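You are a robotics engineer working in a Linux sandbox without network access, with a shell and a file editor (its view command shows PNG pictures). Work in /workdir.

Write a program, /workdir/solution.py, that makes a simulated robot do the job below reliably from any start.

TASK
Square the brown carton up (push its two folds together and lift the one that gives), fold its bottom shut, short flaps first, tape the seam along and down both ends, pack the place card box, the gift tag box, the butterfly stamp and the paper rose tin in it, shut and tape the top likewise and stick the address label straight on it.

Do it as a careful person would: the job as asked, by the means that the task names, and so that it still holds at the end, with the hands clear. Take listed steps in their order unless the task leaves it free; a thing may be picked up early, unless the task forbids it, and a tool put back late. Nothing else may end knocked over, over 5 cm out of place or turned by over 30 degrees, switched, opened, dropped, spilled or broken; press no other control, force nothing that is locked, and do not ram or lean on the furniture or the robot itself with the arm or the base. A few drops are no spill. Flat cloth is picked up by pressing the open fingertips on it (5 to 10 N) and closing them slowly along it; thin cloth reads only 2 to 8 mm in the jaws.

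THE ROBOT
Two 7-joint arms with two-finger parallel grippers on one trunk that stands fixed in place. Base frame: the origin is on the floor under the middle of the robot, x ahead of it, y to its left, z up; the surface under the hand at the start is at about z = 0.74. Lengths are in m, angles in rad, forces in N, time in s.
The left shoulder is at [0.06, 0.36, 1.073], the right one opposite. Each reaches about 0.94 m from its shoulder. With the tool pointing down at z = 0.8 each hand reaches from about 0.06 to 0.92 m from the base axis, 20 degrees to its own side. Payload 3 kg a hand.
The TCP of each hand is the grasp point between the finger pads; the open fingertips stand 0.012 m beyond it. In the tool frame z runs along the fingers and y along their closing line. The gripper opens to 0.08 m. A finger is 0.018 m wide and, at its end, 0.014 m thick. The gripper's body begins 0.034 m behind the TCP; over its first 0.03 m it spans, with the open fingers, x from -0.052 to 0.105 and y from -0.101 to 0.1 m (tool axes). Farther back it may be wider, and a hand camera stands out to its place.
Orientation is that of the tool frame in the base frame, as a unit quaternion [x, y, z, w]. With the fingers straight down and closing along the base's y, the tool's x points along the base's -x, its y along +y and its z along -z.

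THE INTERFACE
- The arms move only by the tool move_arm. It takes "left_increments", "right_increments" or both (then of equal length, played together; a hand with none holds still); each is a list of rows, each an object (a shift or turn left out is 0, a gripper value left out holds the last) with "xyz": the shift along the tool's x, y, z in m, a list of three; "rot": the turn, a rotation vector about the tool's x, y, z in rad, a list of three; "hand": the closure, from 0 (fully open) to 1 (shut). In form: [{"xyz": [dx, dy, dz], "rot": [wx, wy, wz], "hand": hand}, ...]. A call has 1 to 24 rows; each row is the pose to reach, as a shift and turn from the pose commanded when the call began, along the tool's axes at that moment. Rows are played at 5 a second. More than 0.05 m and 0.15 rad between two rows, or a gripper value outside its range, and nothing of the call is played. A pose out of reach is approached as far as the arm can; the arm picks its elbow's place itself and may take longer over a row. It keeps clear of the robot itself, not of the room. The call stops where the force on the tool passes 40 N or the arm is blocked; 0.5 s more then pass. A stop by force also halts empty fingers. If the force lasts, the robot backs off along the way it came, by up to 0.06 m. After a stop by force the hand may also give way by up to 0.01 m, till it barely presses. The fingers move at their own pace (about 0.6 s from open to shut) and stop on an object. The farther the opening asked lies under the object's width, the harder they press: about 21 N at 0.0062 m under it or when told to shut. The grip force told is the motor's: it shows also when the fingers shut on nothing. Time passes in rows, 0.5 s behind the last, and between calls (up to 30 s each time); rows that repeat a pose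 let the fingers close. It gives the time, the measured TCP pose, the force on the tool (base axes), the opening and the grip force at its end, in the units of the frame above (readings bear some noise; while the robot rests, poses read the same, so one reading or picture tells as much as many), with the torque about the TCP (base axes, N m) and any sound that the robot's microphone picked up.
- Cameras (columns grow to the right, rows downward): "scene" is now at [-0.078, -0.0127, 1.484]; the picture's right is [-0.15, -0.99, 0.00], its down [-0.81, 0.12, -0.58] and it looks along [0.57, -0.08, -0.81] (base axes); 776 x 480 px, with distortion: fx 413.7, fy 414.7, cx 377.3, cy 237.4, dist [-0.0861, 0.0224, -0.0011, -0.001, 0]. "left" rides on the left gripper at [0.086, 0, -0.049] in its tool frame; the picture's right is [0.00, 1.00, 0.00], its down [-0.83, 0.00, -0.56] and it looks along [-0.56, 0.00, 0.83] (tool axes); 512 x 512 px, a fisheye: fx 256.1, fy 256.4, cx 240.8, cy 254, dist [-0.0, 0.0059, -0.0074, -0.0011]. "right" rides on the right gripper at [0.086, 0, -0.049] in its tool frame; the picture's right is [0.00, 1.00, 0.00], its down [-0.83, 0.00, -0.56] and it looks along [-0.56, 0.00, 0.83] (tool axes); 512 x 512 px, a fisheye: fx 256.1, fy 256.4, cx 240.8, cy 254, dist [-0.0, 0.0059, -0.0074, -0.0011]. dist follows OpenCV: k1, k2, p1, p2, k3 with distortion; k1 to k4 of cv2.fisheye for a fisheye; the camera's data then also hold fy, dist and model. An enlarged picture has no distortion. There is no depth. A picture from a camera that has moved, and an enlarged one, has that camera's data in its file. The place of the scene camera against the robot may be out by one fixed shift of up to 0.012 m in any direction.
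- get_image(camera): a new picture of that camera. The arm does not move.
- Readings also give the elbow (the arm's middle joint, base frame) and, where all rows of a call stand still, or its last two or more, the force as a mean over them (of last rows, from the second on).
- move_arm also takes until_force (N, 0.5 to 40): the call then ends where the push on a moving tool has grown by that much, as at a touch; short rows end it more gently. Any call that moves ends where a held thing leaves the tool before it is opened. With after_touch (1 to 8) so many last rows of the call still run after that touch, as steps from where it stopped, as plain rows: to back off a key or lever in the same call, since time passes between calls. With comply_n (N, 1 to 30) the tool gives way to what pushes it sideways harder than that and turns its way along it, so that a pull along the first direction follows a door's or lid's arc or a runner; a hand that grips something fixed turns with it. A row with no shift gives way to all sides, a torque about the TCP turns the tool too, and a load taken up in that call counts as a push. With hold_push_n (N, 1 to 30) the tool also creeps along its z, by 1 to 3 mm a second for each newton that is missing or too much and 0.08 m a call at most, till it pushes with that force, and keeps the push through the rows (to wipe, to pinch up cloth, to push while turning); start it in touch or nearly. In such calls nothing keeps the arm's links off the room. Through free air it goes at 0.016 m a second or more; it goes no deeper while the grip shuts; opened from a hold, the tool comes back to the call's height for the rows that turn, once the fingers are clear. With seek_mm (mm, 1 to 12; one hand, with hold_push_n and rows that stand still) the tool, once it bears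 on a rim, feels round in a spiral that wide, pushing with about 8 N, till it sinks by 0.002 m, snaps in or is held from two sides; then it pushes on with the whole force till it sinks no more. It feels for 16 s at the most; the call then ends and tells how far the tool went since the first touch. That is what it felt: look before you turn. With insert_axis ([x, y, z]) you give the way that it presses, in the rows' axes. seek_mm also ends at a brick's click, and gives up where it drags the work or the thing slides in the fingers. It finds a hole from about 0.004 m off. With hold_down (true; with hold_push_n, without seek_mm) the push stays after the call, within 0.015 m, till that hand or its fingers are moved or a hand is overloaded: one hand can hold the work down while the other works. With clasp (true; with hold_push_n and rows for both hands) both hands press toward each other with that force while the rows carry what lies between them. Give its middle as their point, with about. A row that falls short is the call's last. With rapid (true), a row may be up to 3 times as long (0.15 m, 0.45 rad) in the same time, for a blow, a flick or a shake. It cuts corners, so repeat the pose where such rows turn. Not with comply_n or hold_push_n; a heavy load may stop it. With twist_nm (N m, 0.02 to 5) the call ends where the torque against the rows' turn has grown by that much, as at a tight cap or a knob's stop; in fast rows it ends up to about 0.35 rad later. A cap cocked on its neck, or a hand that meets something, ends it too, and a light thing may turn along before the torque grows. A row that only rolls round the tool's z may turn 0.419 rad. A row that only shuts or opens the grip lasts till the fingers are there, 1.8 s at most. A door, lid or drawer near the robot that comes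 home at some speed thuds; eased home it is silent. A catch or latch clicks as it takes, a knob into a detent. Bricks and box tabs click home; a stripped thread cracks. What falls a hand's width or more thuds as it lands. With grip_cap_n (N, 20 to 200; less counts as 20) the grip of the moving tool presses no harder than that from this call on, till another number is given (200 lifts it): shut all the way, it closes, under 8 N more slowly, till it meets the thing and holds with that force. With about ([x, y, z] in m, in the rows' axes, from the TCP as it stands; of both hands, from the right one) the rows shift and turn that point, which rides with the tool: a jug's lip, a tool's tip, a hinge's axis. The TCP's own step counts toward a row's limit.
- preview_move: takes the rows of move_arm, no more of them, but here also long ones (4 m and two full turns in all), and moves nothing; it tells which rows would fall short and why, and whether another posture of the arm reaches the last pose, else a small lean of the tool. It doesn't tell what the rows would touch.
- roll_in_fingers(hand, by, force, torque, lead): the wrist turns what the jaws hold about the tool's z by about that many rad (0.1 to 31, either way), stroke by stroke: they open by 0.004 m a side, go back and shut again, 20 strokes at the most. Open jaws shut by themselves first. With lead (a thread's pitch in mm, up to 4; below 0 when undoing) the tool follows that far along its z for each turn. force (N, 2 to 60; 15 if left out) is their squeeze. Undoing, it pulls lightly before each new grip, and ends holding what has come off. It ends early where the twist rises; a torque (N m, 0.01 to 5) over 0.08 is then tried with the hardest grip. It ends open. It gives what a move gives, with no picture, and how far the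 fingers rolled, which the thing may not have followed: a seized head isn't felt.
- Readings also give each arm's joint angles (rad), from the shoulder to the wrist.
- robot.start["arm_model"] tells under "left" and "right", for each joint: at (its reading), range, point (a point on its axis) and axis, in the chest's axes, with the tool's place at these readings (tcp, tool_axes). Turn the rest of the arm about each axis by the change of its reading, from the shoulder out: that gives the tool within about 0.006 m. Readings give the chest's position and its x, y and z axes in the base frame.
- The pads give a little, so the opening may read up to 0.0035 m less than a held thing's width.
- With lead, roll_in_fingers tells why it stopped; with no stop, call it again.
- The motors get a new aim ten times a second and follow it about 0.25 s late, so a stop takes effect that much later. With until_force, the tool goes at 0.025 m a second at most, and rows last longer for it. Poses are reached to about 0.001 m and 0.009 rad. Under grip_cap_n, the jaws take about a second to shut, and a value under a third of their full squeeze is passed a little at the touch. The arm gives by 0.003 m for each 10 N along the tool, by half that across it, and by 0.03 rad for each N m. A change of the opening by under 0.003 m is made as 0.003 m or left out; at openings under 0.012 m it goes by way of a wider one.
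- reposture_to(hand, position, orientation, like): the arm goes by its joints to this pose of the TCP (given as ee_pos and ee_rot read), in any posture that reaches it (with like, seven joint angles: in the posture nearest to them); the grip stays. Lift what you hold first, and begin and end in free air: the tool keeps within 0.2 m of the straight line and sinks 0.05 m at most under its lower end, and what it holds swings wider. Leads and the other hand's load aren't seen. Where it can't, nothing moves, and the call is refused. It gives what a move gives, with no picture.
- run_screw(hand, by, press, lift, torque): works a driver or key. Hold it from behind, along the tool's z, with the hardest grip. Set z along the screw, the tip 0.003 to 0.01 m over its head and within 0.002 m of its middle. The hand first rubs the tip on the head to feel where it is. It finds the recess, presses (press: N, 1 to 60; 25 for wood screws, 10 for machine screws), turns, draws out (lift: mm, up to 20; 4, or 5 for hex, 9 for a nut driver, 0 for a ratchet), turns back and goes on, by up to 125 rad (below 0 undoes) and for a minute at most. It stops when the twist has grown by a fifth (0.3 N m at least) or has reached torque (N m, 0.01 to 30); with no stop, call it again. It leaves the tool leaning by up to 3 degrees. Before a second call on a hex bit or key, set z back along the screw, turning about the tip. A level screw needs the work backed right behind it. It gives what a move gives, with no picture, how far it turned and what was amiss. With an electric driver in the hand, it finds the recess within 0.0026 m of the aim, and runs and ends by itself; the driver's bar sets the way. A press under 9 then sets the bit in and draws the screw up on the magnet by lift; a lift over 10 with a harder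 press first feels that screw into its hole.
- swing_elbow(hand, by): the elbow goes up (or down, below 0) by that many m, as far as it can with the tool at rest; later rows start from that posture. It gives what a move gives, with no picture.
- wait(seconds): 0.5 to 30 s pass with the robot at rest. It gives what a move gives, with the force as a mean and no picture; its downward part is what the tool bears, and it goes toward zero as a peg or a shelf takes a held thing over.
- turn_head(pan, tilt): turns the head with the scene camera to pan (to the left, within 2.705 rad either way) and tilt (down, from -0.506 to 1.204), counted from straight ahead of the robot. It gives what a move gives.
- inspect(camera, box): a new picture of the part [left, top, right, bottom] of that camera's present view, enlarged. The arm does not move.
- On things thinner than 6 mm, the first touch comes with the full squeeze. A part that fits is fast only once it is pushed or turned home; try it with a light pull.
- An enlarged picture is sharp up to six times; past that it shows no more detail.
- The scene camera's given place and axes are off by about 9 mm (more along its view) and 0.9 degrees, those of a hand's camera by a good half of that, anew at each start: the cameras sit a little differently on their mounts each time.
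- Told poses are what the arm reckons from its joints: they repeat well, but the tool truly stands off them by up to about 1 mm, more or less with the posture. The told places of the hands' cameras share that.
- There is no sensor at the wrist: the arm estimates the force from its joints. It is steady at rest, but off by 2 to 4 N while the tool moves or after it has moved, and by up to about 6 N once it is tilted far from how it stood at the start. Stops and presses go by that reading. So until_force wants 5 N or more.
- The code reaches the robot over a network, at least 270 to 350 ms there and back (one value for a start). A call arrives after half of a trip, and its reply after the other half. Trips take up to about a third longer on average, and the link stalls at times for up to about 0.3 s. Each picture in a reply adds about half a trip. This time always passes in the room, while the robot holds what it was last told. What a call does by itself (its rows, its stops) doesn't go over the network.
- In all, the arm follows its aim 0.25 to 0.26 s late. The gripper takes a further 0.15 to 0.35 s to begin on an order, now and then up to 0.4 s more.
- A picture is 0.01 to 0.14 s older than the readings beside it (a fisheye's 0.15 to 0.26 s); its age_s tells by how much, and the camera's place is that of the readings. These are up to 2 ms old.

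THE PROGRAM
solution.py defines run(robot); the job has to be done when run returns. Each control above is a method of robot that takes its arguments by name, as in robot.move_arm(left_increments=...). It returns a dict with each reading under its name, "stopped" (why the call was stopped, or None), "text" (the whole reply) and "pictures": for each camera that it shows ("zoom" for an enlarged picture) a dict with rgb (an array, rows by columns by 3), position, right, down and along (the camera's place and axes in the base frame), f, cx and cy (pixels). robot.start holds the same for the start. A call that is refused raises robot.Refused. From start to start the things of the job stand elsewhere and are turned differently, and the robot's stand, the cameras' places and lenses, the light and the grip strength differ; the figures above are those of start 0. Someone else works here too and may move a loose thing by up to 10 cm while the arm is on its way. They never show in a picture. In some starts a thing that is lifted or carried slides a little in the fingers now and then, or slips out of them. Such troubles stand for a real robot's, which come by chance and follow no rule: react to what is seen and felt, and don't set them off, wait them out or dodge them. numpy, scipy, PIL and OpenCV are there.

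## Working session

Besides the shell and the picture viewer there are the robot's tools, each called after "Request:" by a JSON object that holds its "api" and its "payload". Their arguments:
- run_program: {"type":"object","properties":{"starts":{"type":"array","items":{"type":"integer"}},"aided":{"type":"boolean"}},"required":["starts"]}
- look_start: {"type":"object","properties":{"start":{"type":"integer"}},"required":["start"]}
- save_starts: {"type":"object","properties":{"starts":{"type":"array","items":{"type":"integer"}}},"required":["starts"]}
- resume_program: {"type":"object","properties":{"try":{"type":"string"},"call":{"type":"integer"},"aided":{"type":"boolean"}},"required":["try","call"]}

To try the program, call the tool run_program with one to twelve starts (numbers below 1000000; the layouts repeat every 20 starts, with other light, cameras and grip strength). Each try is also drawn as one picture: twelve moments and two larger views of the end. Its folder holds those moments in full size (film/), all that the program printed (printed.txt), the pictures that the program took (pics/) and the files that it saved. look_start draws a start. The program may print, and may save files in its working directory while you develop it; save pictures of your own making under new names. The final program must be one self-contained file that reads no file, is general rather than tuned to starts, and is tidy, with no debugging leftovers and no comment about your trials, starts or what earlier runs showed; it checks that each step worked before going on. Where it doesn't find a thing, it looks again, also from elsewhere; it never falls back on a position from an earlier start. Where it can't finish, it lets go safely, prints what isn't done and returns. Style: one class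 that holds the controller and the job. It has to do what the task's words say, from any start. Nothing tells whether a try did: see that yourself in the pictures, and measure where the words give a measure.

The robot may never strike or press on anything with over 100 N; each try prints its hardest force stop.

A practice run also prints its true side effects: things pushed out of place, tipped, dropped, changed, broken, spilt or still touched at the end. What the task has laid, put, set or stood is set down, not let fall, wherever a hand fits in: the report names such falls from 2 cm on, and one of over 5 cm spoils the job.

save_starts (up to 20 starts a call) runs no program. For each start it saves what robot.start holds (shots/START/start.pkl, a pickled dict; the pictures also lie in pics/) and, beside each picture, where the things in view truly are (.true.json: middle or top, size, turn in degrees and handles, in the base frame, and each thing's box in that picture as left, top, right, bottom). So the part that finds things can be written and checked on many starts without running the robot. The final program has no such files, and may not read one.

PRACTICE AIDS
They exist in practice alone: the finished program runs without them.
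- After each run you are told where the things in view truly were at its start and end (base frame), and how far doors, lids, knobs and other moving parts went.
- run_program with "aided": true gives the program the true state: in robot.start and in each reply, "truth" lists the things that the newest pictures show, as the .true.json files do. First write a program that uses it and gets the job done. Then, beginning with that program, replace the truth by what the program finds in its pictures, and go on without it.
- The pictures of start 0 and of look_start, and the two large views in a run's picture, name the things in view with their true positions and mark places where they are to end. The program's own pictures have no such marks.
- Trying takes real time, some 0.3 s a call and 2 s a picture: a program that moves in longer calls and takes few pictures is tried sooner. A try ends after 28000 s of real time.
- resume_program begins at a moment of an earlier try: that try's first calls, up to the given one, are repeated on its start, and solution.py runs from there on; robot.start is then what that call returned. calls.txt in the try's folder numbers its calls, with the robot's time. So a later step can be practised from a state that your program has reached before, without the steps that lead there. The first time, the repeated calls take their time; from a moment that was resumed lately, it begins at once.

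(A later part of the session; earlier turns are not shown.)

```bash
cd /workdir && wc -l src/* && cat src/00_head* src/10_move*
```

```text
  229 src/00_head.py
  151 src/10_move.py
   83 src/20_see.py
  154 src/22_find.py
   51 src/25_room.py
  112 src/30_poses.py
  223 src/40_carton.py
  170 src/50_tape.py
   36 src/60_pack.py
   64 src/70_label.py
   63 src/90_run.py
 1336 total
"""Squares up, tapes, packs and labels a carton with two arms.

Lengths are in m and angles in degrees (joint angles in rad). A hand's pose is (position, Rotation) and a step
is {hand: pose}. A thing's place is (x, y, z, yaw), with z the level that it stands on. The carton's own frame
has y along its seam, so that x points away from the robot at a yaw of 0.
"""
import re

import cv2
import numpy as np
from scipy.ndimage import map_coordinates, median_filter
from scipy.optimize import least_squares
from scipy.spatial.transform import Rotation

X, Y, Z = np.eye(3)
SIDE = {'left': 1, 'right': -1}
AXES = ('right', 'down', 'along')
TABLE = 0.74
SHOULDER = np.array([0.06, 0.36, 1.073])  # the left one
END, FLANK = 0.113, 0.078  # half the carton's length and width
BOTTOM_UP, UPRIGHT = 0.127, 0.053  # how high the middle of its walls is, standing on its flaps or on its bottom
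HINGE, LID = 0.0465, 0.053  # how far the short flaps' creases and the shut flaps' faces are from that middle
FEEDER = 0.075  # how high the label lies in its own frame
SPREAD = 44  # how far long flaps lean out after they have been bent level
TIP, TIP_EDGE, WRIST = np.array([(0, 0, 0.0123), (0.0088, 0, 0.0123), (0, 0, -0.207)])  # in the tool frame


def unit(v):
    return np.asarray(v, float) / np.linalg.norm(v)


def turn(axis, angle):
    return Rotation.from_rotvec(unit(axis) * np.radians(angle))


def heading(yaw):
    return turn(Z, yaw).apply(X)


def wrap(angle, period=360):
    return (angle + period / 2) % period - period / 2


def frame(z, x):
    """The tool frame with its fingers along z and its camera toward x."""
    z = unit(z)
    x = unit(x - z * (x @ z))
    return Rotation.from_matrix(np.c_[x, np.cross(z, x), z])


DOWN = frame(-Z, -X)


def bring(part, point, attitude):
    """The pose that brings a part of the tool to a point."""
    return np.asarray(point, float) - attitude.apply(part), attitude


def blend(pose, other, share):
    """The pose at a share of the straight way from one pose to another."""
    spin = (pose[1].inv() * other[1]).as_rotvec()
    return pose[0] + share * (other[0] - pose[0]), pose[1] * Rotation.from_rotvec(share * spin)


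def apart(place, other):
    """The distance between places, with a degree of yaw counted as 2 mm."""
    return np.linalg.norm((place - other) * (1, 1, 0, 0.002), axis=-1)


def spot(place, points):
    """Points of a thing's frame in the base frame."""
    return place[:3] + turn(Z, place[3]).apply(points)


def placed(place, step):
    """A step of a thing's frame in the base frame."""
    return {hand: (spot(place, point), turn(Z, place[3]) * attitude) for hand, (point, attitude) in step.items()}


def within(place, inner):
    """A place of a thing's frame in the base frame."""
    return np.append(spot(place, inner[:3]), place[3] + inner[3])


def shifted(step, shift):
    return {hand: (point + shift, attitude) for hand, (point, attitude) in step.items()}


def wrist(hand, pose):
    """Where the wrist is from its shoulder."""
    return pose[0] + pose[1].apply(WRIST) - SHOULDER * (1, SIDE[hand], 1)


def overhead(step, height=1.05):
    """A step raised to a height, and drawn forward or inward where a wrist would be too near a shoulder."""
    raised = {}
    for hand, (point, attitude) in step.items():
        x, y, _ = wrist(hand, (point, attitude))
        clear_x, clear_y = np.sqrt(np.maximum(0.36 ** 2 - np.square([y, x]), 0))
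        forward, inward = max(clear_x - x, 0), max(clear_y - SIDE[hand] * y - 2 * SHOULDER[1], 0)
        raised[hand] = (point + (forward, SIDE[hand] * inward, max(height - point[2], 0)), attitude)
    return raised


def edge(start, end, z, drop=0.0, count=8):
    """Outline rows (point, outward normal, height of the face below) of an edge with the thing on its left."""
    (x0, y0), (x1, y1) = start, end
    normal = unit([y1 - y0, x0 - x1, 0])
    return np.array([[x0 + (x1 - x0) * t, y0 + (y1 - y0) * t, z, *normal, drop]
                     for t in (np.arange(count) + 1) / (count + 1)])


def block(x0, x1, y0, y1, z, drop=0.0, count=8):
    corners = [(x0, y0), (x1, y0), (x1, y1), (x0, y1)]
    return np.vstack([edge(corners[i - 1], corners[i], z, drop, count) for i in range(4)])


def disc(x, y, radius, z, drop=0.0, count=24):
    normals = [heading(360 * k / count) for k in range(count)]
    return np.array([[x + radius * n[0], y + radius * n[1], z, *n, drop] for n in normals])


def lying(reach, *angles):
    """Corners of the carton on its side, for each angle of its end walls. Its middle counts where it is held."""
    return [np.array([(x, y - 0.8 * up[1], 0.003 + z) + k * up for x in (-BOTTOM_UP, reach) for k in (0, 1)
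                      for y, z in ((-END, 0), (END, 0), (-0.108, 0.006 * k - 0.003), (0.108, 0.006 * k - 0.003))])
            for up in (turn(X, -angle).apply(-0.15 * Y) for angle in angles)]


def standing(mid, fold):
    """Corners of the standing carton with its long flaps folded in by an angle, for each shear that it may have."""
    rim = (0.0765 - 0.075 * np.sin(np.radians(fold)), 0.108, mid + 0.051 + 0.075 * np.cos(np.radians(fold)))
    corners = [rim] + [(x, y, z) for x, y in ((FLANK, 0.108), (0.073, END)) for z in (0.002, mid + 0.05)]
    if fold <= 0:
        corners.append((0.072, END, mid + 0.122))
    return [np.array([(a * x, b * y + shear * a * x, z) for x, y, z in corners for a in (-1, 1) for b in (-1, 1)])
            for shear in (-0.04, 0, 0.04)]


def leaning(outline, angle):
    """An outline drawn on a sheet that rises along x at that angle."""
    rise = turn(Y, -angle)
    return np.c_[rise.apply(outline[:, :3]), rise.apply(outline[:, 3:6]), outline[:, 6]]


# What is looked for: its colour and its outline in its own frame.
LOOKS = {
    'flat carton': ('brown', np.vstack([
        edge((0.127, -0.26), (0.127, -0.04), 0.011, 0.008, 9), edge((0.127, -0.04), (0.127, 0.11), 0.004, 0.004, 6),
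        edge((-0.127, 0.11), (-0.127, -0.11), 0.006, 0.006, 9), edge((-0.125, -0.11), (-0.125, -0.26), 0.009, 0.005, 6),
        edge((0.05, 0.111), (-0.05, 0.111), 0.008, 0.008, 10), edge((-0.05, -0.261), (0.05, -0.261), 0.012, 0.008, 10)])),
    'gun': ('red', np.vstack([
        disc(0.1268, 0.026, 0.036, 0.054), edge((-0.055, -0.011), (0.07, -0.011), 0.04, 0.022),
        edge((0.07, 0.011), (-0.055, 0.011), 0.04, 0.022)])),
    'label': ('light', np.vstack([
        edge((-0.025, -0.038), (0.057, -0.038), 0.075), edge((0.057, -0.038), (0.057, 0.038), 0.075),
        edge((0.057, 0.038), (-0.025, 0.038), 0.075)])),
    'laid label': ('light', block(-0.057, 0.057, -0.038, 0.038, FEEDER)),
    'feeder': ('dark', block(-0.039, 0.079, -0.06, 0.06, 0.075, 0.075)),
    'board': ('dark', block(-0.095, 0.095, -0.13, 0.13, 0.006, 0.006)),
    'table edge': ('light', edge((0, 0.4), (0, -0.4), 0, count=40)),
    'leaflet': ('brown', leaning(np.vstack([
        disc(0.049, 0.104, 0.04, 0, count=12), block(0.006, 0.079, -0.146, -0.049, 0, count=3)]
        + [disc(0.138, y, 0.036, 0, count=10) for y in (0.15, 0.05, -0.05)]), 67)),
    'place card box': ('purple', block(-0.05, 0.05, -0.0275, 0.0275, 0.032, 0.032)),
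    'gift tag box': ('green', block(-0.0425, 0.0425, -0.025, 0.025, 0.028, 0.028)),
    'butterfly stamp': ('brown', block(-0.025, 0.025, -0.025, 0.025, 0.026, 0.022)),
    'paper rose tin': ('pink', disc(0, 0, 0.026, 0.032, 0.032)),
    'finger pads': ('dark', np.vstack([
        edge((0.0063, 0.041), (0.0063, 0.051), 0.0123, count=5), edge((-0.0055, 0.04), (0.0063, 0.04), 0.0123, count=5),
        edge((0.0063, -0.051), (0.0063, -0.041), 0.0123, count=5), edge((0.0063, -0.04), (-0.0055, -0.04), 0.0123, count=5)])),
}
# By how much each may be turned from where it is expected, and the least share of its outline that has to show.
SEARCH = {'flat carton': (40, 0.3), 'gun': (35, 0.45), 'label': (15, 0.6), 'feeder': (45, 0.35), 'board': (90, 0.35),
          'table edge': (15, 0.4), 'leaflet': (25, 0.15), 'place card box': (90, 0.35), 'gift tag box': (90, 0.22),
          'butterfly stamp': (45, 0.4), 'paper rose tin': (0, 0.35), 'carton': (30, 0.38), 'laid label': (30, 0.3)}
# Hue (degrees from red toward yellow) and the saturation from which a pixel counts fully.
HUES = {'brown': (31, 0.35), 'red': (0, 0.45), 'purple': (-94, 0.13), 'green': (90, 0.16), 'pink': (-24, 0.25)}

# What is packed, in order: its length, width and height.
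GOODS = {'place card box': (0.1, 0.055, 0.032), 'gift tag box': (0.085, 0.05, 0.028),
         'butterfly stamp': (0.05, 0.05, 0.026), 'paper rose tin': (0.052, 0.052, 0.032)}

# How each is packed: the hand's pitch, where it grips along the thing, and the thing's x and z in the carton.
# The hand fits in on the middle line only, and the short flaps swing in beside it, so the things are stacked.
STOWAGE = {'place card box': (30, 0.014, -0.012, 0.003), 'gift tag box': (25, 0, -0.012, 0.035),
           'butterfly stamp': (25, 0, -0.04, 0.063), 'paper rose tin': (10, 0, 0.016, 0.063)}

# How the carton is clasped for each quarter turn: its extent (x from, x to, z from, z to) about the middle of its
# walls, the point (x, z) on the end walls that is held, and the roll of the hands at the start.
STAND_UP = ((-0.127, 0.127, -0.078, 0.078), (-0.018, 0.045), -45)
LAY_DOWN = ((-0.078, 0.078, -0.127, 0.053), (-0.045, 0.018), -45)
SET_UPRIGHT = ((-0.127, 0.053, -0.078, 0.078), (-0.052, 0.046), -90)
# The hand's tilt and grasp point, in the gun's frame, at which the palm keeps the heavy nose from sinking.
GUN_HELD = (34.2, (0.057, 0, 0.0378))
GUN_SPAN = 0.29  # how far from its shoulder the wrist has to be for that
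HANDLE = 0.022
ROLLER = np.array([0.2357, -0.0314, 0.029])
# The label's place in the carton's frame: along the seam, in the middle of the front flap, by then the far one.
LABEL_PLACE = np.array([0.038, 0, UPRIGHT + LID - FEEDER, 90])

# Joint angles to aim for, from the shoulder out.
AT_REST = (-1.58, 0.59, 1.7, 2.04, -0.62, 1.26, 0.37)
ELBOW_UP = (0.0, -0.4, 0.0, 2.4, 0.0, 1.0, 2.0)
CLASPING = (-0.5, 0.4, 0.6, 2.4, 1.6, 1.3, -0.5)
AT_GUN = (-1.66, 0.85, 1.66, 2.63, -1.37, 0.85, -2.11)
PEELING = {'left': (0.5, 0.9, 0.9, 1.6, -1.4, 1.1, -3.0), 'right': (-1.5, 0.5, 1.05, 2.55, -2.3, 0.0, 0.2)}
LAYING = {'left': (0.1, 0.5, 0.7, 1.8, -0.8, 1.5, -2.2), 'right': (-0.8, 0.9, 1.5, 2.1, -0.9, 0.6, -1.7)}
POSTURES = (AT_REST, CLASPING, ELBOW_UP, AT_GUN, (0.0, -0.1, -0.3, 2.5, -2.6, -0.2, 0.9))

# The room that things take, as blocks (x from, x to, y from, y to, height) in their own frames.
BULK = {
    'gun': [(-0.063, 0.08, -0.012, 0.012, 0.044), (0.075, 0.179, 0.004, 0.048, 0.058),
            (0.09, 0.164, -0.012, 0.064, 0.058), (0.105, 0.149, -0.026, 0.078, 0.058), (0.16, 0.247, -0.044, 0.0, 0.056)],
    'flat carton': [(-0.127, 0.127, -0.26, 0.11, 0.012)],
    'carton': [(-FLANK, FLANK, -END, END, 0.22)],
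    'site': [(-x, x, -y, y, 0) for x, y in ((0.137, 0.05), (0.1, 0.1), (0.05, 0.137))],
    'feeder': [(-0.057, 0.079, -0.06, 0.06, 0.077)],
    'board': [(-0.095, 0.095, -0.13, 0.13, 0.006)],
    'table edge': [(-1, 0, -1, 1, 0)],
    'leaflet': [(0.014 * k, 0.2, -0.21, 0.21, 0.033 * (k + 1)) for k in range(8)],
    **{name: [(-a / 2, a / 2, -b / 2, b / 2, c)] for name, (a, b, c) in GOODS.items()},
}
# The hand and the wrist as balls (x, y, z, radius) in the tool frame.
HAND = np.array([(0, y, 0, 0.012) for y in (-0.025, 0.025)]
                + [(0, y, z, 0.026) for y in (-0.08, -0.04, 0, 0.04, 0.08) for z in (-0.057, -0.084)]
                + [(-0.036, 0, -0.055, 0.018), (0.09, 0, -0.065, 0.023)]
                + [(0, 0, -z, 0.045) for z in (0.13, 0.17, 0.21, 0.25)])


class CartonPacker:
    def __init__(self, robot):
        self.robot = robot
        self.state = dict(robot.start)
        self.aim = {hand: self.pose(hand) for hand in SIDE}
        self.places = {}
        self.whites = {}
        self.mounts = {camera: (np.zeros(3), Rotation.identity()) for camera in ('scene', *SIDE)}
        self.shapes = []
        self.held = {}  # what each hand carries or holds down
        self.stray = None  # what has slipped out of a hand and is not found yet
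        self.scene = None
        self.gun_home = self.gun_left = None  # where the gun belongs, and where the hand last left it
        self.gun_fell = False

    # ------------------------------------------------------------------ moving

    def call(self, control, **arguments):
        try:
            reply = getattr(self.robot, control)(**arguments)
        except self.robot.Refused as refusal:
            raise RuntimeError(f'{control} was refused: {refusal}') from refusal
        self.state.update(reply)
        return reply

    def pose(self, hand):
        return np.array(self.state[f'{hand}_ee_pos']), Rotation.from_quat(self.state[f'{hand}_ee_rot'])

    def force(self, hand):
        return np.array(self.state[f'{hand}_force'])

    def gap(self, hand):
        return self.state[f'{hand}_finger_gap']

    def arrived(self, hand):
        """Whether the hand is at its aim, allowing for how far the arm gives under load."""
        (point, attitude), (aim, aimed) = self.pose(hand), self.aim[hand]
        return (np.linalg.norm(point - aim) < 0.006 + np.linalg.norm(self.force(hand)) / 2200
                and (attitude.inv() * aimed).magnitude() < 0.08)

    def increments(self, hands, steps, **closure):
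        """Steps as the robot takes them: from the present aim and along the tool's axes."""
        rows = {}
        for hand in hands:
            origin, back = self.aim[hand][0], self.aim[hand][1].inv()
            rows[f'{hand}_increments'] = [
                {'xyz': back.apply(step[hand][0] - origin).tolist(), 'rot': (back * step[hand][1]).as_rotvec().tolist(),
                 **closure} for step in steps if hand in step]
        return rows

    def move(self, *steps, pace=0.045, gap=None, dwell=0, roughly=False, **options):
        """Goes through the steps in straight lines, pace m a row.

        Returns False if until_force ended it or if, going roughly, a hand fell short."""
        hands = [hand for hand in SIDE if any(hand in step for step in steps)]
        last, rows = {hand: self.aim[hand] for hand in hands}, []
        for step in steps:
            goal = {**last, **step}
            count = max(1, *(int(np.ceil(max(np.linalg.norm(goal[hand][0] - point) / pace,
                                             (attitude.inv() * goal[hand][1]).magnitude() / 0.14)))
                             for hand, (point, attitude) in last.items()))
            rows += [{hand: blend(last[hand], goal[hand], k / count) for hand in hands} for k in range(1, count + 1)]
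            last = goal
        rows += [last] * dwell
        closure = {} if gap is None else {'hand': 1 - gap / 0.08}
        for first in range(0, len(rows), 24):
            batch = rows[first:first + 24]
            stopped = self.call('move_arm', **self.increments(hands, batch, **closure), **options)['stopped'] or ''
            self.aim.update(batch[-1])
            short = [hand for hand in hands if not self.arrived(hand)]
            if stopped or short:
                self.aim.update({hand: self.pose(hand) for hand in hands})
            self.check_loads(stopped)
            if 'left the tool' in stopped:  # it was only brushed, not carried
                row = int(re.search(r'row (\d+)', stopped)[1])
                return self.move(*rows[first + row - 1:], pace=pace, gap=gap, roughly=roughly, **options)
            if 'until_force' in options if stopped else short and roughly:
                return False
            if stopped or short:
                raise RuntimeError(stopped or f'the {short[0]} hand fell short of its pose')
        return True

    def check_loads(self, stopped):
        """Raises if a thing has slipped out of a hand, and notes where that was."""
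        widths = {'gun': HANDLE, **{name: size[1] for name, size in GOODS.items()}}
        for hand, name in list(self.held.items()):
            if self.gap(hand) < widths.get(name, 0) - 0.008 or ('left the tool' in stopped and f'{hand} hand' in stopped):
                del self.held[hand]
                self.stray, self.places[name] = name, np.append(self.pose(hand)[0][:2], (TABLE, 0))
                raise RuntimeError(f'the {name} slipped out of the {hand} hand')

    def shift(self, hands, by, **options):
        return self.move(shifted({hand: self.aim[hand] for hand in hands}, by), **options)

    def grip(self, hand, gap, **options):
        self.move({hand: self.aim[hand]}, gap=gap, dwell=3, **options)

    def press(self, hand, direction, force, most):
        """Goes on along a direction until the hand is pushed back with that force, and tells how far it went."""
        free, gone = self.force(hand), 0.0
        while (missing := force - (free - self.force(hand)) @ direction) > 0:
            if gone > most:
                raise RuntimeError(f'the {hand} hand found nothing to press on')
            stride = np.clip(missing / 2200, 0.0008, 0.003)
            self.shift([hand], stride * direction)
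            gone += stride
        return gone

    def repose(self, hand, pose, like):
        """Goes through free air by the joints, into the posture nearest to the given one. Tells whether it can."""
        try:
            reply = self.robot.reposture_to(hand=hand, position=pose[0].tolist(), orientation=pose[1].as_quat().tolist(),
                                            like=list(like))
        except self.robot.Refused:
            return False
        self.state.update(reply)
        self.aim[hand] = self.pose(hand)
        self.check_loads(reply['stopped'] or '')
        if reply['stopped']:
            raise RuntimeError(reply['stopped'])
        return True

    def prepare(self, hand, pose, like, steps):
        """Goes to a pose in a posture, the given one if possible, from which the arm can take all the steps."""
        for posture in (like, *(other for other in POSTURES if other != like)):
            if (self.repose(hand, pose, posture)
                    and 'every row is in reach' in self.call('preview_move', **self.increments([hand], steps))['text']):
                return
        self.repose(hand, pose, like)

    def rise(self, hands, height=1.05):
        low = {hand: self.aim[hand] for hand in hands if self.aim[hand][0][2] < height - 0.005}
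        if low:
            self.move(overhead(low, height))

    def rest(self, hands=tuple(SIDE)):
        """Takes the empty hands up and to the sides, out of the scene camera's view of the work."""
        hands = [hand for hand in hands if hand not in self.held]
        if not hands:
            return
        homes = {hand: (np.array([0.6, 0.4 * SIDE[hand], 1.08]), DOWN) for hand in hands}
        self.move(*[overhead({hand: self.aim[hand] for hand in hands}, 1.08)] * 2,
                  {hand: (homes[hand][0], self.aim[hand][1]) for hand in hands}, roughly=True)
        for hand in hands:
            if self.aim[hand][0][2] < 1.0:
                self.move(overhead({hand: self.aim[hand]}, 1.08), roughly=True)
            if np.abs(np.array(self.state[f'{hand}_joint angles']) - AT_REST).max() > 0.6:
                self.repose(hand, homes[hand], AT_REST)
        self.move(homes)
```

```bash
cd /workdir && cat src/70_label* src/90_run*
```

```text
    # ------------------------------------------------------------------ the label

    def peel_label(self):
        """Slips a finger under the label's overhanging end, pinches it and draws it off the feeder."""
        for _ in range(4):
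            place = self.places['label']
            near = np.linalg.norm(wrist('left', placed(place, self.at_label('left', -0.054, 0))['left'])) < 0.66
            hand = 'left' if near else 'right'
            steps = [self.at_label(hand, *row) for row in (
                (-0.054, -0.004), (-0.036, -0.004), (-0.036, 0.014), (-0.048, 0.032), (-0.048, 0.1))]
            self.hover(place, steps[0], 0.05, 0.032, PEELING[hand], [placed(place, step) for step in steps[1:]])
            if not self.see('label', self.look(hand)):
                self.rest()
                self.find('label')
            elif apart(self.places['label'], place) < 0.012:
                place = self.places['label']
                self.play(place, *steps[:2], pace=0.01)
                self.play(place, steps[2], pace=0.003, gap=0.012)
                self.grip(hand, 0)
                self.play(place, *steps[3:], pace=0.005)
                self.held[hand] = 'label'
                self.rise([hand])
                if not self.see('label', self.look('scene', place), 0.03):
                    return hand
                del self.held[hand]
        raise RuntimeError('the label could not be peeled off')

    def laying(self, hand):
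        """The steps that set the label's free end down and then lower the rest."""
        return [self.at_label(hand, 0.052 - 0.0855 * np.cos(angle), 0.013 + 0.0855 * np.sin(angle))
                for angle in np.radians((55, 40, 25, 12, 4))]

    def lay_label(self, hand, goal):
        """Lays the label down and draws the lower finger out from under it."""
        self.play(goal, *self.laying(hand), pace=0.005)
        del self.held[hand]
        self.shift([hand], self.aim[hand][1].apply(-0.005 * Y), gap=0.01, pace=0.002, dwell=2)
        self.shift([hand], -0.03 * heading(goal[3]), pace=0.002)
        self.shift([hand], 0.05 * Z - 0.02 * heading(goal[3]), pace=0.02)
        self.places['laid label'] = goal

    def fetch_label(self):
        hand = self.peel_label()
        steps = [placed(LABEL_PLACE, step) for step in self.laying(hand)]
        carton = self.approach('carton', steps[0], 0.02, None, LAYING[hand], [placed(self.places['carton'], steps[-1])])
        self.lay_label(hand, within(carton, LABEL_PLACE))

    def smooth_label(self):
        """Presses the label on, spot by spot, and looks whether it is straight."""
        def over(along, height):
            return {'right': bring(TIP, (along, 0, FEEDER + height), frame(-Z, Y))}

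        self.rest()
        place = self.find('laid label')
        self.hover(place, over(0, 0), 0.03, 0.02)
        self.play(place, over(0.014, 0.003), pace=0.01)
        level = 0.003 - self.press('right', -Z, 9, 0.015)
        for along in (0.014, 0.043, -0.014, -0.043):
            self.play(place, over(along, 0.004), *[over(along, level)] * 3, over(along, 0.004), pace=0.003)
        self.rest()
        if apart(self.find('laid label'), within(self.find('carton'), LABEL_PLACE)) > 0.02:
            raise RuntimeError('the label is not straight in its place')

    # ------------------------------------------------------------------ the job

    def steps(self):
        """What is to be done, each step with its actions. An action that fails can be begun again."""
        return [('find the things', self.survey),
                ('square the carton up', self.square_up),
                ('stand it bottom up', self.stand_up),
                ('fold the bottom shut', lambda: self.fold_flaps(BOTTOM_UP, 0)),
                ('tape the bottom', *self.taping(BOTTOM_UP)),
                ('turn the carton over', self.lay_down, self.set_upright),
                ('spread the top flaps', self.spread_flaps),
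                *((f'pack the {name}', lambda name=name: self.pack(name)) for name in GOODS),
                ('fold the top shut', lambda: self.fold_flaps(UPRIGHT, SPREAD)),
                ('tape the top', *self.taping(UPRIGHT), self.tidy_gun),
                ('stick the label on', self.fetch_label, self.smooth_label)]

    def let_go(self):
        """Puts back what the hands carry, lets go of all else and takes them away."""
        for hand in SIDE:
            self.aim[hand], name = self.pose(hand), self.held.get(hand)
            if name == 'gun':
                self.shift([hand], 0.06 * Z - 0.06 * heading(self.places['carton'][3] + 90), pace=0.01)
                self.put_gun_down()
            elif name in GOODS:
                self.put_back(name)
            elif name == 'label':
                place = within(self.places['feeder'], (0.02, 0, 0, 0))
                self.hover(place, self.laying(hand)[0], 0.02, None)
                self.lay_label(hand, place)
            elif name is None:
                self.shift([hand], 0.02 * Z, pace=0.005, gap=min(self.gap(hand) + 0.015, 0.08), roughly=True)
        if 'left' in self.held:
            self.release_flaps()
        self.rest()

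    def attempt(self, action):
        for _ in range(3):
            try:
                if self.stray:
                    self.find_stray()
                action()
                return True
            except RuntimeError as trouble:
                self.recover(trouble)
        return False

    def recover(self, trouble):
        print(f'Trouble: {trouble}.')
        for _ in range(3):
            try:
                return self.let_go()
            except RuntimeError as error:
                print(f'Trouble in letting go: {error}.')

    def run(self):
        steps = self.steps()
        while steps and all(self.attempt(action) for action in steps[0][1:]):
            steps.pop(0)
        print('Not done: ' + ', '.join(step[0] for step in steps) + '.' if steps else 'The job is done.')


def run(robot):
    CartonPacker(robot).run()
```

```bash
cd /workdir && cat src/20_see* src/22_find* src/25_room* src/30_poses*
```

```text
    # ------------------------------------------------------------------ seeing

    @staticmethod
    def project(picture, points):
        """Columns and rows at which points of the base frame show."""
        rays = points - picture['position']
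        x, y, z = (rays @ picture[axis] for axis in AXES)
        k = picture.get('dist')
        if picture.get('model') == 'fisheye':
            r = np.hypot(x, y) + 1e-9
            t = np.arctan2(r, z)
            t2 = t * t
            gain = t * (1 + t2 * (k[0] + t2 * (k[1] + t2 * (k[2] + t2 * k[3])))) / r
            x, y = x * gain, y * gain
        else:
            x, y = x / np.maximum(z, 1e-3), y / np.maximum(z, 1e-3)
            if k is not None:
                r2 = np.minimum(x * x + y * y, 2.0)
                gain = 1 + r2 * (k[0] + r2 * (k[1] + r2 * k[4]))
                x, y = (x * gain + 2 * k[2] * x * y + k[3] * (r2 + 2 * x * x),
                        y * gain + k[2] * (r2 + 2 * y * y) + 2 * k[3] * x * y)
        return np.array([picture['cx'] + picture['f'] * x, picture['cy'] + picture.get('fy', picture['f']) * y])

    def sample(self, picture, image, points):
        columns, rows = self.project(picture, points)
        return map_coordinates(image, [rows, columns], order=1, mode='nearest')

    def white_of(self, picture):
        """The colour that the table has in this picture."""
        grid = np.array([[x, y, TABLE] for x in np.arange(0.35, 0.85, 0.01) for y in np.arange(-0.7, 0.7, 0.01)])
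        columns, rows = np.round(self.project(picture, grid)).astype(int)
        height, width = picture['rgb'].shape[:2]
        seen = (columns >= 0) & (columns < width) & (rows >= 0) & (rows < height)
        pixels = picture['rgb'][rows[seen], columns[seen]].astype(np.float32)
        pixels = pixels[(pixels.max(1) < 252) & (pixels.min(1) > 0.72 * pixels.max(1))]
        return np.median(pixels[pixels.sum(1) >= np.median(pixels.sum(1))], axis=0)

    @staticmethod
    def layer(picture, colour):
        """An image that rises by about 1 across the border of a patch of that colour."""
        rgb = cv2.GaussianBlur(picture['rgb'].astype(np.float32), (0, 0), 0.7) / picture['white']
        value = rgb.mean(2)
        if colour in ('light', 'dark'):
            light = np.log(value + 0.25) / 0.6
            return cv2.morphologyEx(light, cv2.MORPH_CLOSE, np.ones((5, 5))) if colour == 'light' else -light
        hue, saturation = HUES[colour]
        red, green, blue = np.moveaxis(rgb, 2, 0)
        chroma = (red - (green + blue) / 2 + 0.866j * (green - blue)) * np.exp(-1j * np.radians(hue)) / (value + 0.1)
        return np.clip((chroma.real - 1.6 * np.abs(chroma.imag)) / saturation, 0, 1)

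    def fit(self, picture, look, place, span, step=0.008):
        """Moves an outline within span of a place, in ever finer steps, to where it borders its colour best.

        Returns that place and the share of the outline that the picture bears out."""
        colour, outline = look
        image, rim = self.layer(picture, colour), self.places.get('table edge')
        place, span = np.array(place, float), np.array(span, float)
        radius = np.hypot(outline[:, 0], outline[:, 1]).max()
        pixel = np.linalg.norm(place[:3] + outline[:, :3].mean(0) - picture['position']) / picture['f']
        slack = max(min(step, 0.005), pixel)

        def scores(places, depth):
            spin = np.exp(1j * np.radians(places[:, 3:]))
            points = (outline[:, 0] + 1j * outline[:, 1]) * spin + places[:, :1] + 1j * places[:, 1:2]
            normals = (outline[:, 3] + 1j * outline[:, 4]) * spin
            facing = ((complex(*picture['position'][:2]) - points) / normals).real > 0
            points = np.dstack([points.real, points.imag, outline[:, 2] - facing * outline[:, 6] + places[:, 2:3]])
            normals = depth * np.dstack([normals.real, normals.imag, outline[:, 5] + 0 * normals.real])
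            rise = self.sample(picture, image, points - normals) - self.sample(picture, image, points + normals)
            if colour == 'brown' and rim is not None:  # the table's front is brown as well
                rise *= (points + normals - rim[:3]) @ heading(rim[3]) > 0.002
            return np.clip(rise, -1, 1).mean(1)

        while step > 0.0002:
            steps = np.array([step, step, step, np.degrees(step / radius)])
            axes = [np.arange(-n, n + 1) * s for n, s in zip(np.ceil(span / steps - 1e-6), steps)]
            places = place + np.stack(np.meshgrid(*axes), -1).reshape(-1, 4)
            batches = np.array_split(places, len(places) // 4000 + 1)
            depths = {max(0.8 * step, pixel), max(0.8 * step, slack)}
            place = places[np.argmax(np.concatenate([sum(scores(batch, depth) for depth in depths) for batch in batches]))]
            span, step = np.where(span > 0, 1.5 * steps, 0), step / 2
        return place, scores(place[None], max(0.003, 2 * pixel))[0]

    def look(self, camera, near=None):
        """A picture with its camera's place put right; the scene camera's is enlarged if a place is given."""
        if near is None:
            picture = dict(self.call('get_image', camera=camera)['pictures'][camera])
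        else:
            columns, rows = self.project(self.scene, near[:3] + 0.1 * Z)
            height, width = self.scene['rgb'].shape[:2]
            left, top = int(np.clip(columns - 150, 0, width - 300)), int(np.clip(rows - 110, 0, height - 220))
            picture = dict(self.call('inspect', camera=camera, box=[left, top, left + 300, top + 220])['pictures']['zoom'])
        shift, spin = self.mounts[camera]
        picture['position'] = picture['position'] + (self.pose(camera)[1].apply(shift) if camera in SIDE else shift)
        picture.update({axis: spin.apply(picture[axis]) for axis in AXES})
        if camera not in self.whites:
            self.whites[camera] = self.white_of(picture)
        picture['white'] = self.whites[camera]
        if camera == 'scene' and near is None:
            self.scene = picture
        return picture

    def silhouette(self, picture, corners):
        """The outline that the carton shows in a picture if it has these corners."""
        place, rows = self.places['carton'], []
        eye = turn(Z, -place[3]).apply(picture['position'] - place[:3])
        ring = corners[cv2.convexHull(np.float32(self.project(picture, spot(place, corners)).T), returnPoints=False).ravel()]
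        for start, end in zip(ring, np.roll(ring, -1, axis=0)):
            normal = unit(np.cross(end - start, start - eye))
            normal *= np.sign(normal @ (start - corners.mean(0)))
            count = int(np.linalg.norm(end - start) / 0.012)
            rows += [[*point, *normal, 0] for point in np.linspace(start, end, count + 2)[1:-1]]
        return 'brown', np.array(rows)

    def see(self, name, picture, reach=0.12, shown=1.0):
        """Finds a thing near where it was, else within reach of there. Tells whether it shows.

        shown is the share of it that is expected to be in view."""
        turned, least = SEARCH[name]
        looks = [self.silhouette(picture, shape) for shape in self.shapes] if name == 'carton' else [LOOKS[name]]

        def near(place):
            return max((self.fit(picture, look, place, (0.015, 0.015, 0, min(turned, 8)), 0.005) for look in looks),
                       key=lambda fitted: fitted[1])

        place, score = near(self.places[name])
        if score < 0.65 or apart(place, self.places[name]) > 0.014:
            look = looks[len(looks) // 2]
            step = 0.005 + 0.045 * np.hypot(look[1][:, 0], look[1][:, 1]).max()
            other, better = near(self.fit(picture, look, self.places[name], (reach, reach, 0, turned), step)[0])
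            if better > score + 0.03:
                place, score = other, better
        if score >= least * shown:
            self.places[name] = place
        return score >= least * shown

    def view(self, hand, name):
        """The step from which a hand's camera looks down on a thing."""
        middle = spot(self.places[name], LOOKS[name][1][:, :3].mean(0) if name in LOOKS else (0, 0, 0))
        return {hand: (np.array([max(middle[0] + 0.03, 0.42), middle[1], 0.94 if name in LOOKS else 1.1]), DOWN)}

    def find(self, name):
        """Finds a thing with the scene camera, and failing that with the hands drawn aside or from above."""
        if self.see(name, self.look('scene', self.places[name])):
            return self.places[name]
        self.rest()
        if not self.see(name, self.look('scene'), 0.2):
            hand = 'left' if self.places[name][1] > 0.05 else 'right'
            self.move(shifted(self.view(hand, name), 0.12 * Z))
            shows = self.see(name, self.look(hand), 0.2)
            self.rest()
            if not shows:
                raise RuntimeError(f'the {name} is not to be seen')
        return self.places[name]

    def find_stray(self):
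        """Finds what has slipped out of a hand, however it is turned, on the table or on the board."""
        name, picture = self.stray, self.look('scene')
        span = (0.25, 0.25, 0, 180 if name == 'gun' else SEARCH[name][0])
        place = self.places[name] = self.fit(picture, LOOKS[name], self.places[name], span, 0.012 if name == 'gun' else 0.008)[0]
        if name in GOODS and self.room(np.zeros((1, 4)), place[None], ['board'])[0] < 0:
            place[2] += BULK['board'][0][4]
        self.find(name)
        self.stray, self.gun_fell = None, self.gun_fell or name == 'gun'

    def calibrate_hand(self, hand, earlier):
        """Finds how a hand's camera sits on its mount from the open fingers' pads, which stay dark in two pictures."""
        picture, (point, attitude) = self.look(hand), self.pose(hand)
        picture['rgb'] = np.maximum(picture['rgb'], earlier['rgb'])
        picture.update({axis: attitude.inv().apply(picture[axis]) for axis in AXES},
                       position=attitude.inv().apply(picture['position'] - point))
        place, score = self.fit(picture, LOOKS['finger pads'], np.zeros(4), (0.014, 0.011, 0.014, 0), 0.001)
        if score < 0.6:
            raise RuntimeError(f'the {hand} finger pads do not show')
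        self.mounts[hand] = (self.mounts[hand][0] - place[:3], Rotation.identity())

    def calibrate_scene(self, names):
        """Shifts and turns the scene camera until it shows these things where the hands' cameras found them."""
        picture, true, shown = self.look('scene'), [], []
        for name in names:
            place, score = self.fit(picture, LOOKS[name], self.places[name], (0.04, 0.04, 0, 3), 0.005)
            if score >= SEARCH[name][1]:
                points = LOOKS[name][1][::4, :3] if name not in GOODS else [(0, 0, GOODS[name][2])] * 3
                true.append(spot(self.places[name], points))
                shown.append(self.project(picture, spot(place, points)))

        def misses(mount):
            moved = {**picture, **{axis: Rotation.from_rotvec(mount[3:]).apply(picture[axis]) for axis in AXES},
                     'position': picture['position'] + mount[:3]}
            return np.append(self.project(moved, np.vstack(true)) - np.hstack(shown), mount / 0.012)

        mount = least_squares(misses, np.zeros(6), x_scale=0.01, loss='soft_l1').x
        self.mounts['scene'] = (mount[:3], Rotation.from_rotvec(mount[3:]))

    def sweep(self):
        """Finds all things in one picture of the scene, each where it belongs beside the flat carton."""
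        picture, missing = self.look('scene'), []
        self.places['flat carton'] = np.array([0.5, 0.1, TABLE, 0])
        for name, beside, offset, reach in (
                ('flat carton', 'flat carton', (0, 0, 0), 0.3), ('gun', 'flat carton', (-0.05, -0.38, 0), 0.2),
                ('feeder', 'flat carton', (0, -0.56, 0), 0.22), ('board', 'flat carton', (0.07, 0.33, 0), 0.2),
                ('leaflet', 'flat carton', (0.24, -0.05, 0), 0.16), ('table edge', 'flat carton', (-0.17, 0, 0), 0.1),
                *((name, 'board', (0, 0, 0.006), 0.2) for name in GOODS)):
            self.places[name] = np.append(self.places[beside][:3] + offset, 0)
            if not self.see(name, picture, reach):
                missing.append(name)
        self.places['label'] = max((self.fit(picture, LOOKS['label'], self.places['feeder'] + (0, 0, 0, quarter),
                                             (0.02, 0.02, 0, 12), 0.005) for quarter in (-90, 0, 90)),
                                   key=lambda found: found[1])[0]
        return missing

    def survey(self):
        """Finds all things from afar, measures them from close by and calibrates the cameras."""
        self.call('turn_head', pan=0.0, tilt=0.95)
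        self.rest()
        missing = self.sweep()
        for name in missing:
            self.find(name)
        earlier = {hand: self.look(hand) for hand in SIDE}
        views = {**self.view('left', 'board'), **self.view('right', 'gun')}
        self.move({hand: (np.append(point[:2], 1.08), DOWN) for hand, (point, _) in views.items()}, views, gap=0.08)
        measured = []
        for hand, names in (('left', ('board', *GOODS)), ('right', ('gun', 'label'))):
            self.calibrate_hand(hand, earlier[hand])
            picture = self.look(hand)
            measured += [name for name in names if self.see(name, picture, 0.12)]
        self.move(shifted(views, 0.1 * Z), self.view('right', 'flat carton'))
        if self.see('flat carton', self.look('right')):
            measured.append('flat carton')
        self.rest()
        self.calibrate_scene(measured)
        picture = self.look('scene')
        for name in set(self.places) - set(measured):
            self.see(name, picture, 0.04)
        self.places['feeder'] = self.places['label']
        self.gun_home = self.gun_left = self.places['gun']

    # ------------------------------------------------------------------ finding room

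    @staticmethod
    def swept(steps, balls=HAND):
        """The balls that the hands fill in these steps."""
        return np.vstack([np.c_[point + attitude.apply(balls[:, :3]), balls[:, 3]]
                          for step in steps for point, attitude in step.values()])

    @staticmethod
    def beads(outline):
        return np.c_[outline[:, :3], np.zeros(len(outline))]

    def around_carton(self):
        return [name for name in BULK if name in self.places and name not in ('flat carton', 'carton', 'site', 'table edge')]

    def room(self, balls, places, names):
        """How far balls of a thing's frame stay from the named things (0.03 at most, below 0 where they overlap)."""
        least = np.full(len(places), 0.03)
        for name in names:
            there = self.places[name]
            origins = (places[:, 0] - there[0] + 1j * (places[:, 1] - there[1])) * np.exp(-1j * np.radians(there[3]))
            spins = np.exp(1j * np.radians(places[:, 3] - there[3]))
            for x0, x1, y0, y1, height in BULK[name]:
                over = np.maximum(places[0, 2] + balls[:, 2] - there[2] - height, 0)
                low = over - balls[:, 3] < 0.03
                if low.any():
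                    points = origins[:, None] + spins[:, None] * (balls[low, 0] + 1j * balls[low, 1])
                    beside = np.abs(points - np.clip(points.real, x0, x1) - 1j * np.clip(points.imag, y0, y1))
                    inside = np.min([points.real - x0, x1 - points.real, points.imag - y0, y1 - points.imag], axis=0)
                    away = np.hypot(beside, over[low]) - np.maximum(inside, 0) * (over[low] == 0)
                    least = np.minimum(least, (away - balls[low, 3]).min(1))
        return least

    def room_to_slide(self, outline, start, places, names):
        """The room that an outline has at each of the places, and on its straight way there."""
        return np.min([self.room(self.beads(outline), start + share * (places - start), names) + leeway
                       for share, leeway in ((0.33, 0.008), (0.67, 0.008), (1, 0.002))], axis=0)

    @staticmethod
    def cramp(step, places, least):
        """By how much a wrist comes nearer to its shoulder than least, if the hands take a step at each place."""
        origins, spins = places[:, 0] + 1j * places[:, 1], np.exp(1j * np.radians(places[:, 3]))
        spans = [np.abs(origins + spins * complex(*(point + attitude.apply(WRIST))[:2])
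                        - complex(SHOULDER[0], SIDE[hand] * SHOULDER[1])) for hand, (point, attitude) in step.items()]
        return np.maximum(least - np.min(spans, axis=0), 0)

    @staticmethod
    def grid(place, x, y, yaw):
        """All places that lie off a place by one of the offsets each in x, y and yaw."""
        return place + np.stack(np.meshgrid(x, y, 0, yaw), -1).reshape(-1, 4)

    # ------------------------------------------------------------------ steps, in the frame of the thing worked on

    @staticmethod
    def inward(hand, point, tilt, roll=0):
        """The fingertips' edge at a point, the fingers tilted from straight down toward the other hand."""
        side = SIDE[hand]
        return bring(TIP_EDGE, point, turn(Y, roll) * turn(X, -side * tilt) * frame(-Z, -side * Y))

    def on_flat(self, height):
        """Both hands on top of the flat carton."""
        return {'left': self.inward('left', (0, 0.09, height - 0.0045), 0),
                'right': self.inward('right', (0, -0.225, height), 0)}

    def at_folds(self, angle, squeeze, right_tilt=8, left_angle=0, left_tilt=8, shift=0):
        """The fingertips in the two folds, the right one raised by an angle round the crease between them."""
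        crease = np.array([0, shift - 0.11, 0.0037])
        return {'left': self.inward('left', crease + turn(X, left_angle).apply(Y) * (0.22 - squeeze), left_tilt),
                'right': self.inward('right', crease - turn(X, -angle).apply(Y) * (0.15 - squeeze), right_tilt)}

    def raising(self):
        return [self.at_folds(*row) for row in (
            (1.8, -0.009), (1.8, 0.009), (6, 0.009), (12, 0.007), (20, 0.004), (30, 0.002),
            (40, 0.0015, 20, 3, 30, -0.01), (52, 0.0015, 19, 6, 48, -0.025), (65, 0.0015, 12, 8, 58, -0.04),
            (78, 0.002, 6, 9, 63, -0.05), (92, 0.0035, 0, 9, 65, -0.05))]

    def overbending(self):
        bending = [(angle, np.interp(angle, (106, 127), (0.0035, 0.002)), -3) for angle in (99, 106, 113, 120, 127, 133)]
        easing = [(angle, (angle - 100) * 4e-5, 0) for angle in (125, 115, 105, 95, 84)]
        return [{'right': self.at_folds(*row, shift=-0.05)['right']} for row in bending + easing]

    def clasp(self, hold, angle, gap, lift=0.0):
        """Both hands at the end walls of a carton that has rolled by an angle and is lifted off the table."""
        (x0, x1, z0, z1), (x, z), roll = hold
        spin = turn(Y, angle)
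        height = lift - spin.apply([(a, 0, b) for a in (x0, x1) for b in (z0, z1)])[:, 2].min()
        point = spin.apply((x, 0, z)) + height * Z
        return {hand: self.inward(hand, point + side * (END + gap) * Y, 83, roll + angle) for hand, side in SIDE.items()}

    @staticmethod
    def at_short_flaps(hinge, angle, radius, tilt, face=1):
        """The inner finger of each open hand on the outer (1) or inner (-1) face of a short flap."""
        step = {}
        for hand, side in SIDE.items():
            attitude = turn(X, -side * tilt) * DOWN
            along, normal = turn(X, side * angle).apply([Z, side * face * Y])
            rim = min((TIP - side * y * Y for y in (0.04, 0.054)), key=lambda part: attitude.apply(part) @ normal)
            middle = TIP - side * 0.047 * Y
            lead = 0.003 + attitude.apply(middle - rim) @ normal
            step[hand] = bring(middle, (0, side * 0.11, hinge) + radius * along + lead * normal, attitude)
        return step

    @staticmethod
    def at_long_flaps(hinge, angle, radius, tilt, face=1):
        """The left hand on the far long flap and the right hand on the near one."""
        step = {}
        for hand, side in SIDE.items():
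            along, normal = turn(Y, -side * angle).apply([Z, side * face * X])
            lead = 0.003 + 0.0088 * abs(np.cos(np.radians(angle + tilt)))
            step[hand] = bring(TIP, (side * 0.076, 0, hinge + 0.004) + radius * along + lead * normal,
                               turn(Y, side * tilt) * DOWN)
        return step

    @staticmethod
    def beside_long_flaps(hinge, spread):
        """The fingers just outside the edges of the long flaps, which lean out by an angle."""
        reach = 0.101 + 0.076 * np.sin(np.radians(spread))
        return {hand: bring(TIP, (side * reach, 0, hinge + 0.043), turn(Y, side * (15 - spread / 3)) * DOWN)
                for hand, side in SIDE.items()}

    @staticmethod
    def at_corners(diagonal, height, gap):
        """Two opposite corners of the carton, each between the half-open fingers of a hand."""
        step = {}
        for hand, side in SIDE.items():
            corner, out = side * np.array([diagonal * FLANK, END, 0]), side * unit((diagonal, 1, 0))
            step[hand] = bring(TIP, corner + (gap - 0.0162) * out + height * Z, frame(-Z, out))
        return step

    @staticmethod
    def on_seam(top):
        return {'left': bring(0 * TIP, (0, 0.07, top), turn(X, -25) * frame(-Z, Y))}

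    @staticmethod
    def at_gun(tilt, point):
        """The right hand on the gun's handle, its camera toward the nose."""
        return {'right': (np.array(point, float), turn(Y, -tilt) * frame(-Z, X))}

    @staticmethod
    def on_handle():
        """The right hand upright on the top of the gun's handle, where it passes over the label feeder."""
        return {'right': (np.array([0.035, 0, 0.047]), DOWN)}

    @staticmethod
    def at_goods(name):
        """The left hand across a thing, pitched so that its camera stays above the carton's wall."""
        pitch, along, _, _ = STOWAGE[name]
        return {'left': (np.array([along, 0, GOODS[name][2] - 0.003]), turn(Y, -pitch) * frame(-Z, X))}

    @staticmethod
    def at_label(hand, along, height):
        """The fingertips over the label's middle line, slanting so that they close across its faces.

        The left hand comes in askew, which keeps its wrist off the right shoulder."""
        part, skew = (TIP - 0.007 * X, -30) if hand == 'left' else (TIP, 0)
        return {hand: bring(part, (along, 0, FEEDER + height), turn(Y, 55) * turn(Z, skew) * frame(X, -Y))}

    def with_roller(self, along, height, lean):
        """The right hand with the gun's roller over the seam, at a distance right of the middle."""
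        gun = turn(X, lean) * Rotation.from_matrix(np.c_[-Z, Y, X])
        point, attitude = self.at_gun(*GUN_HELD)['right']
        return {'right': ((0, -along, height) + gun.apply(point - ROLLER), gun * attitude)}
```

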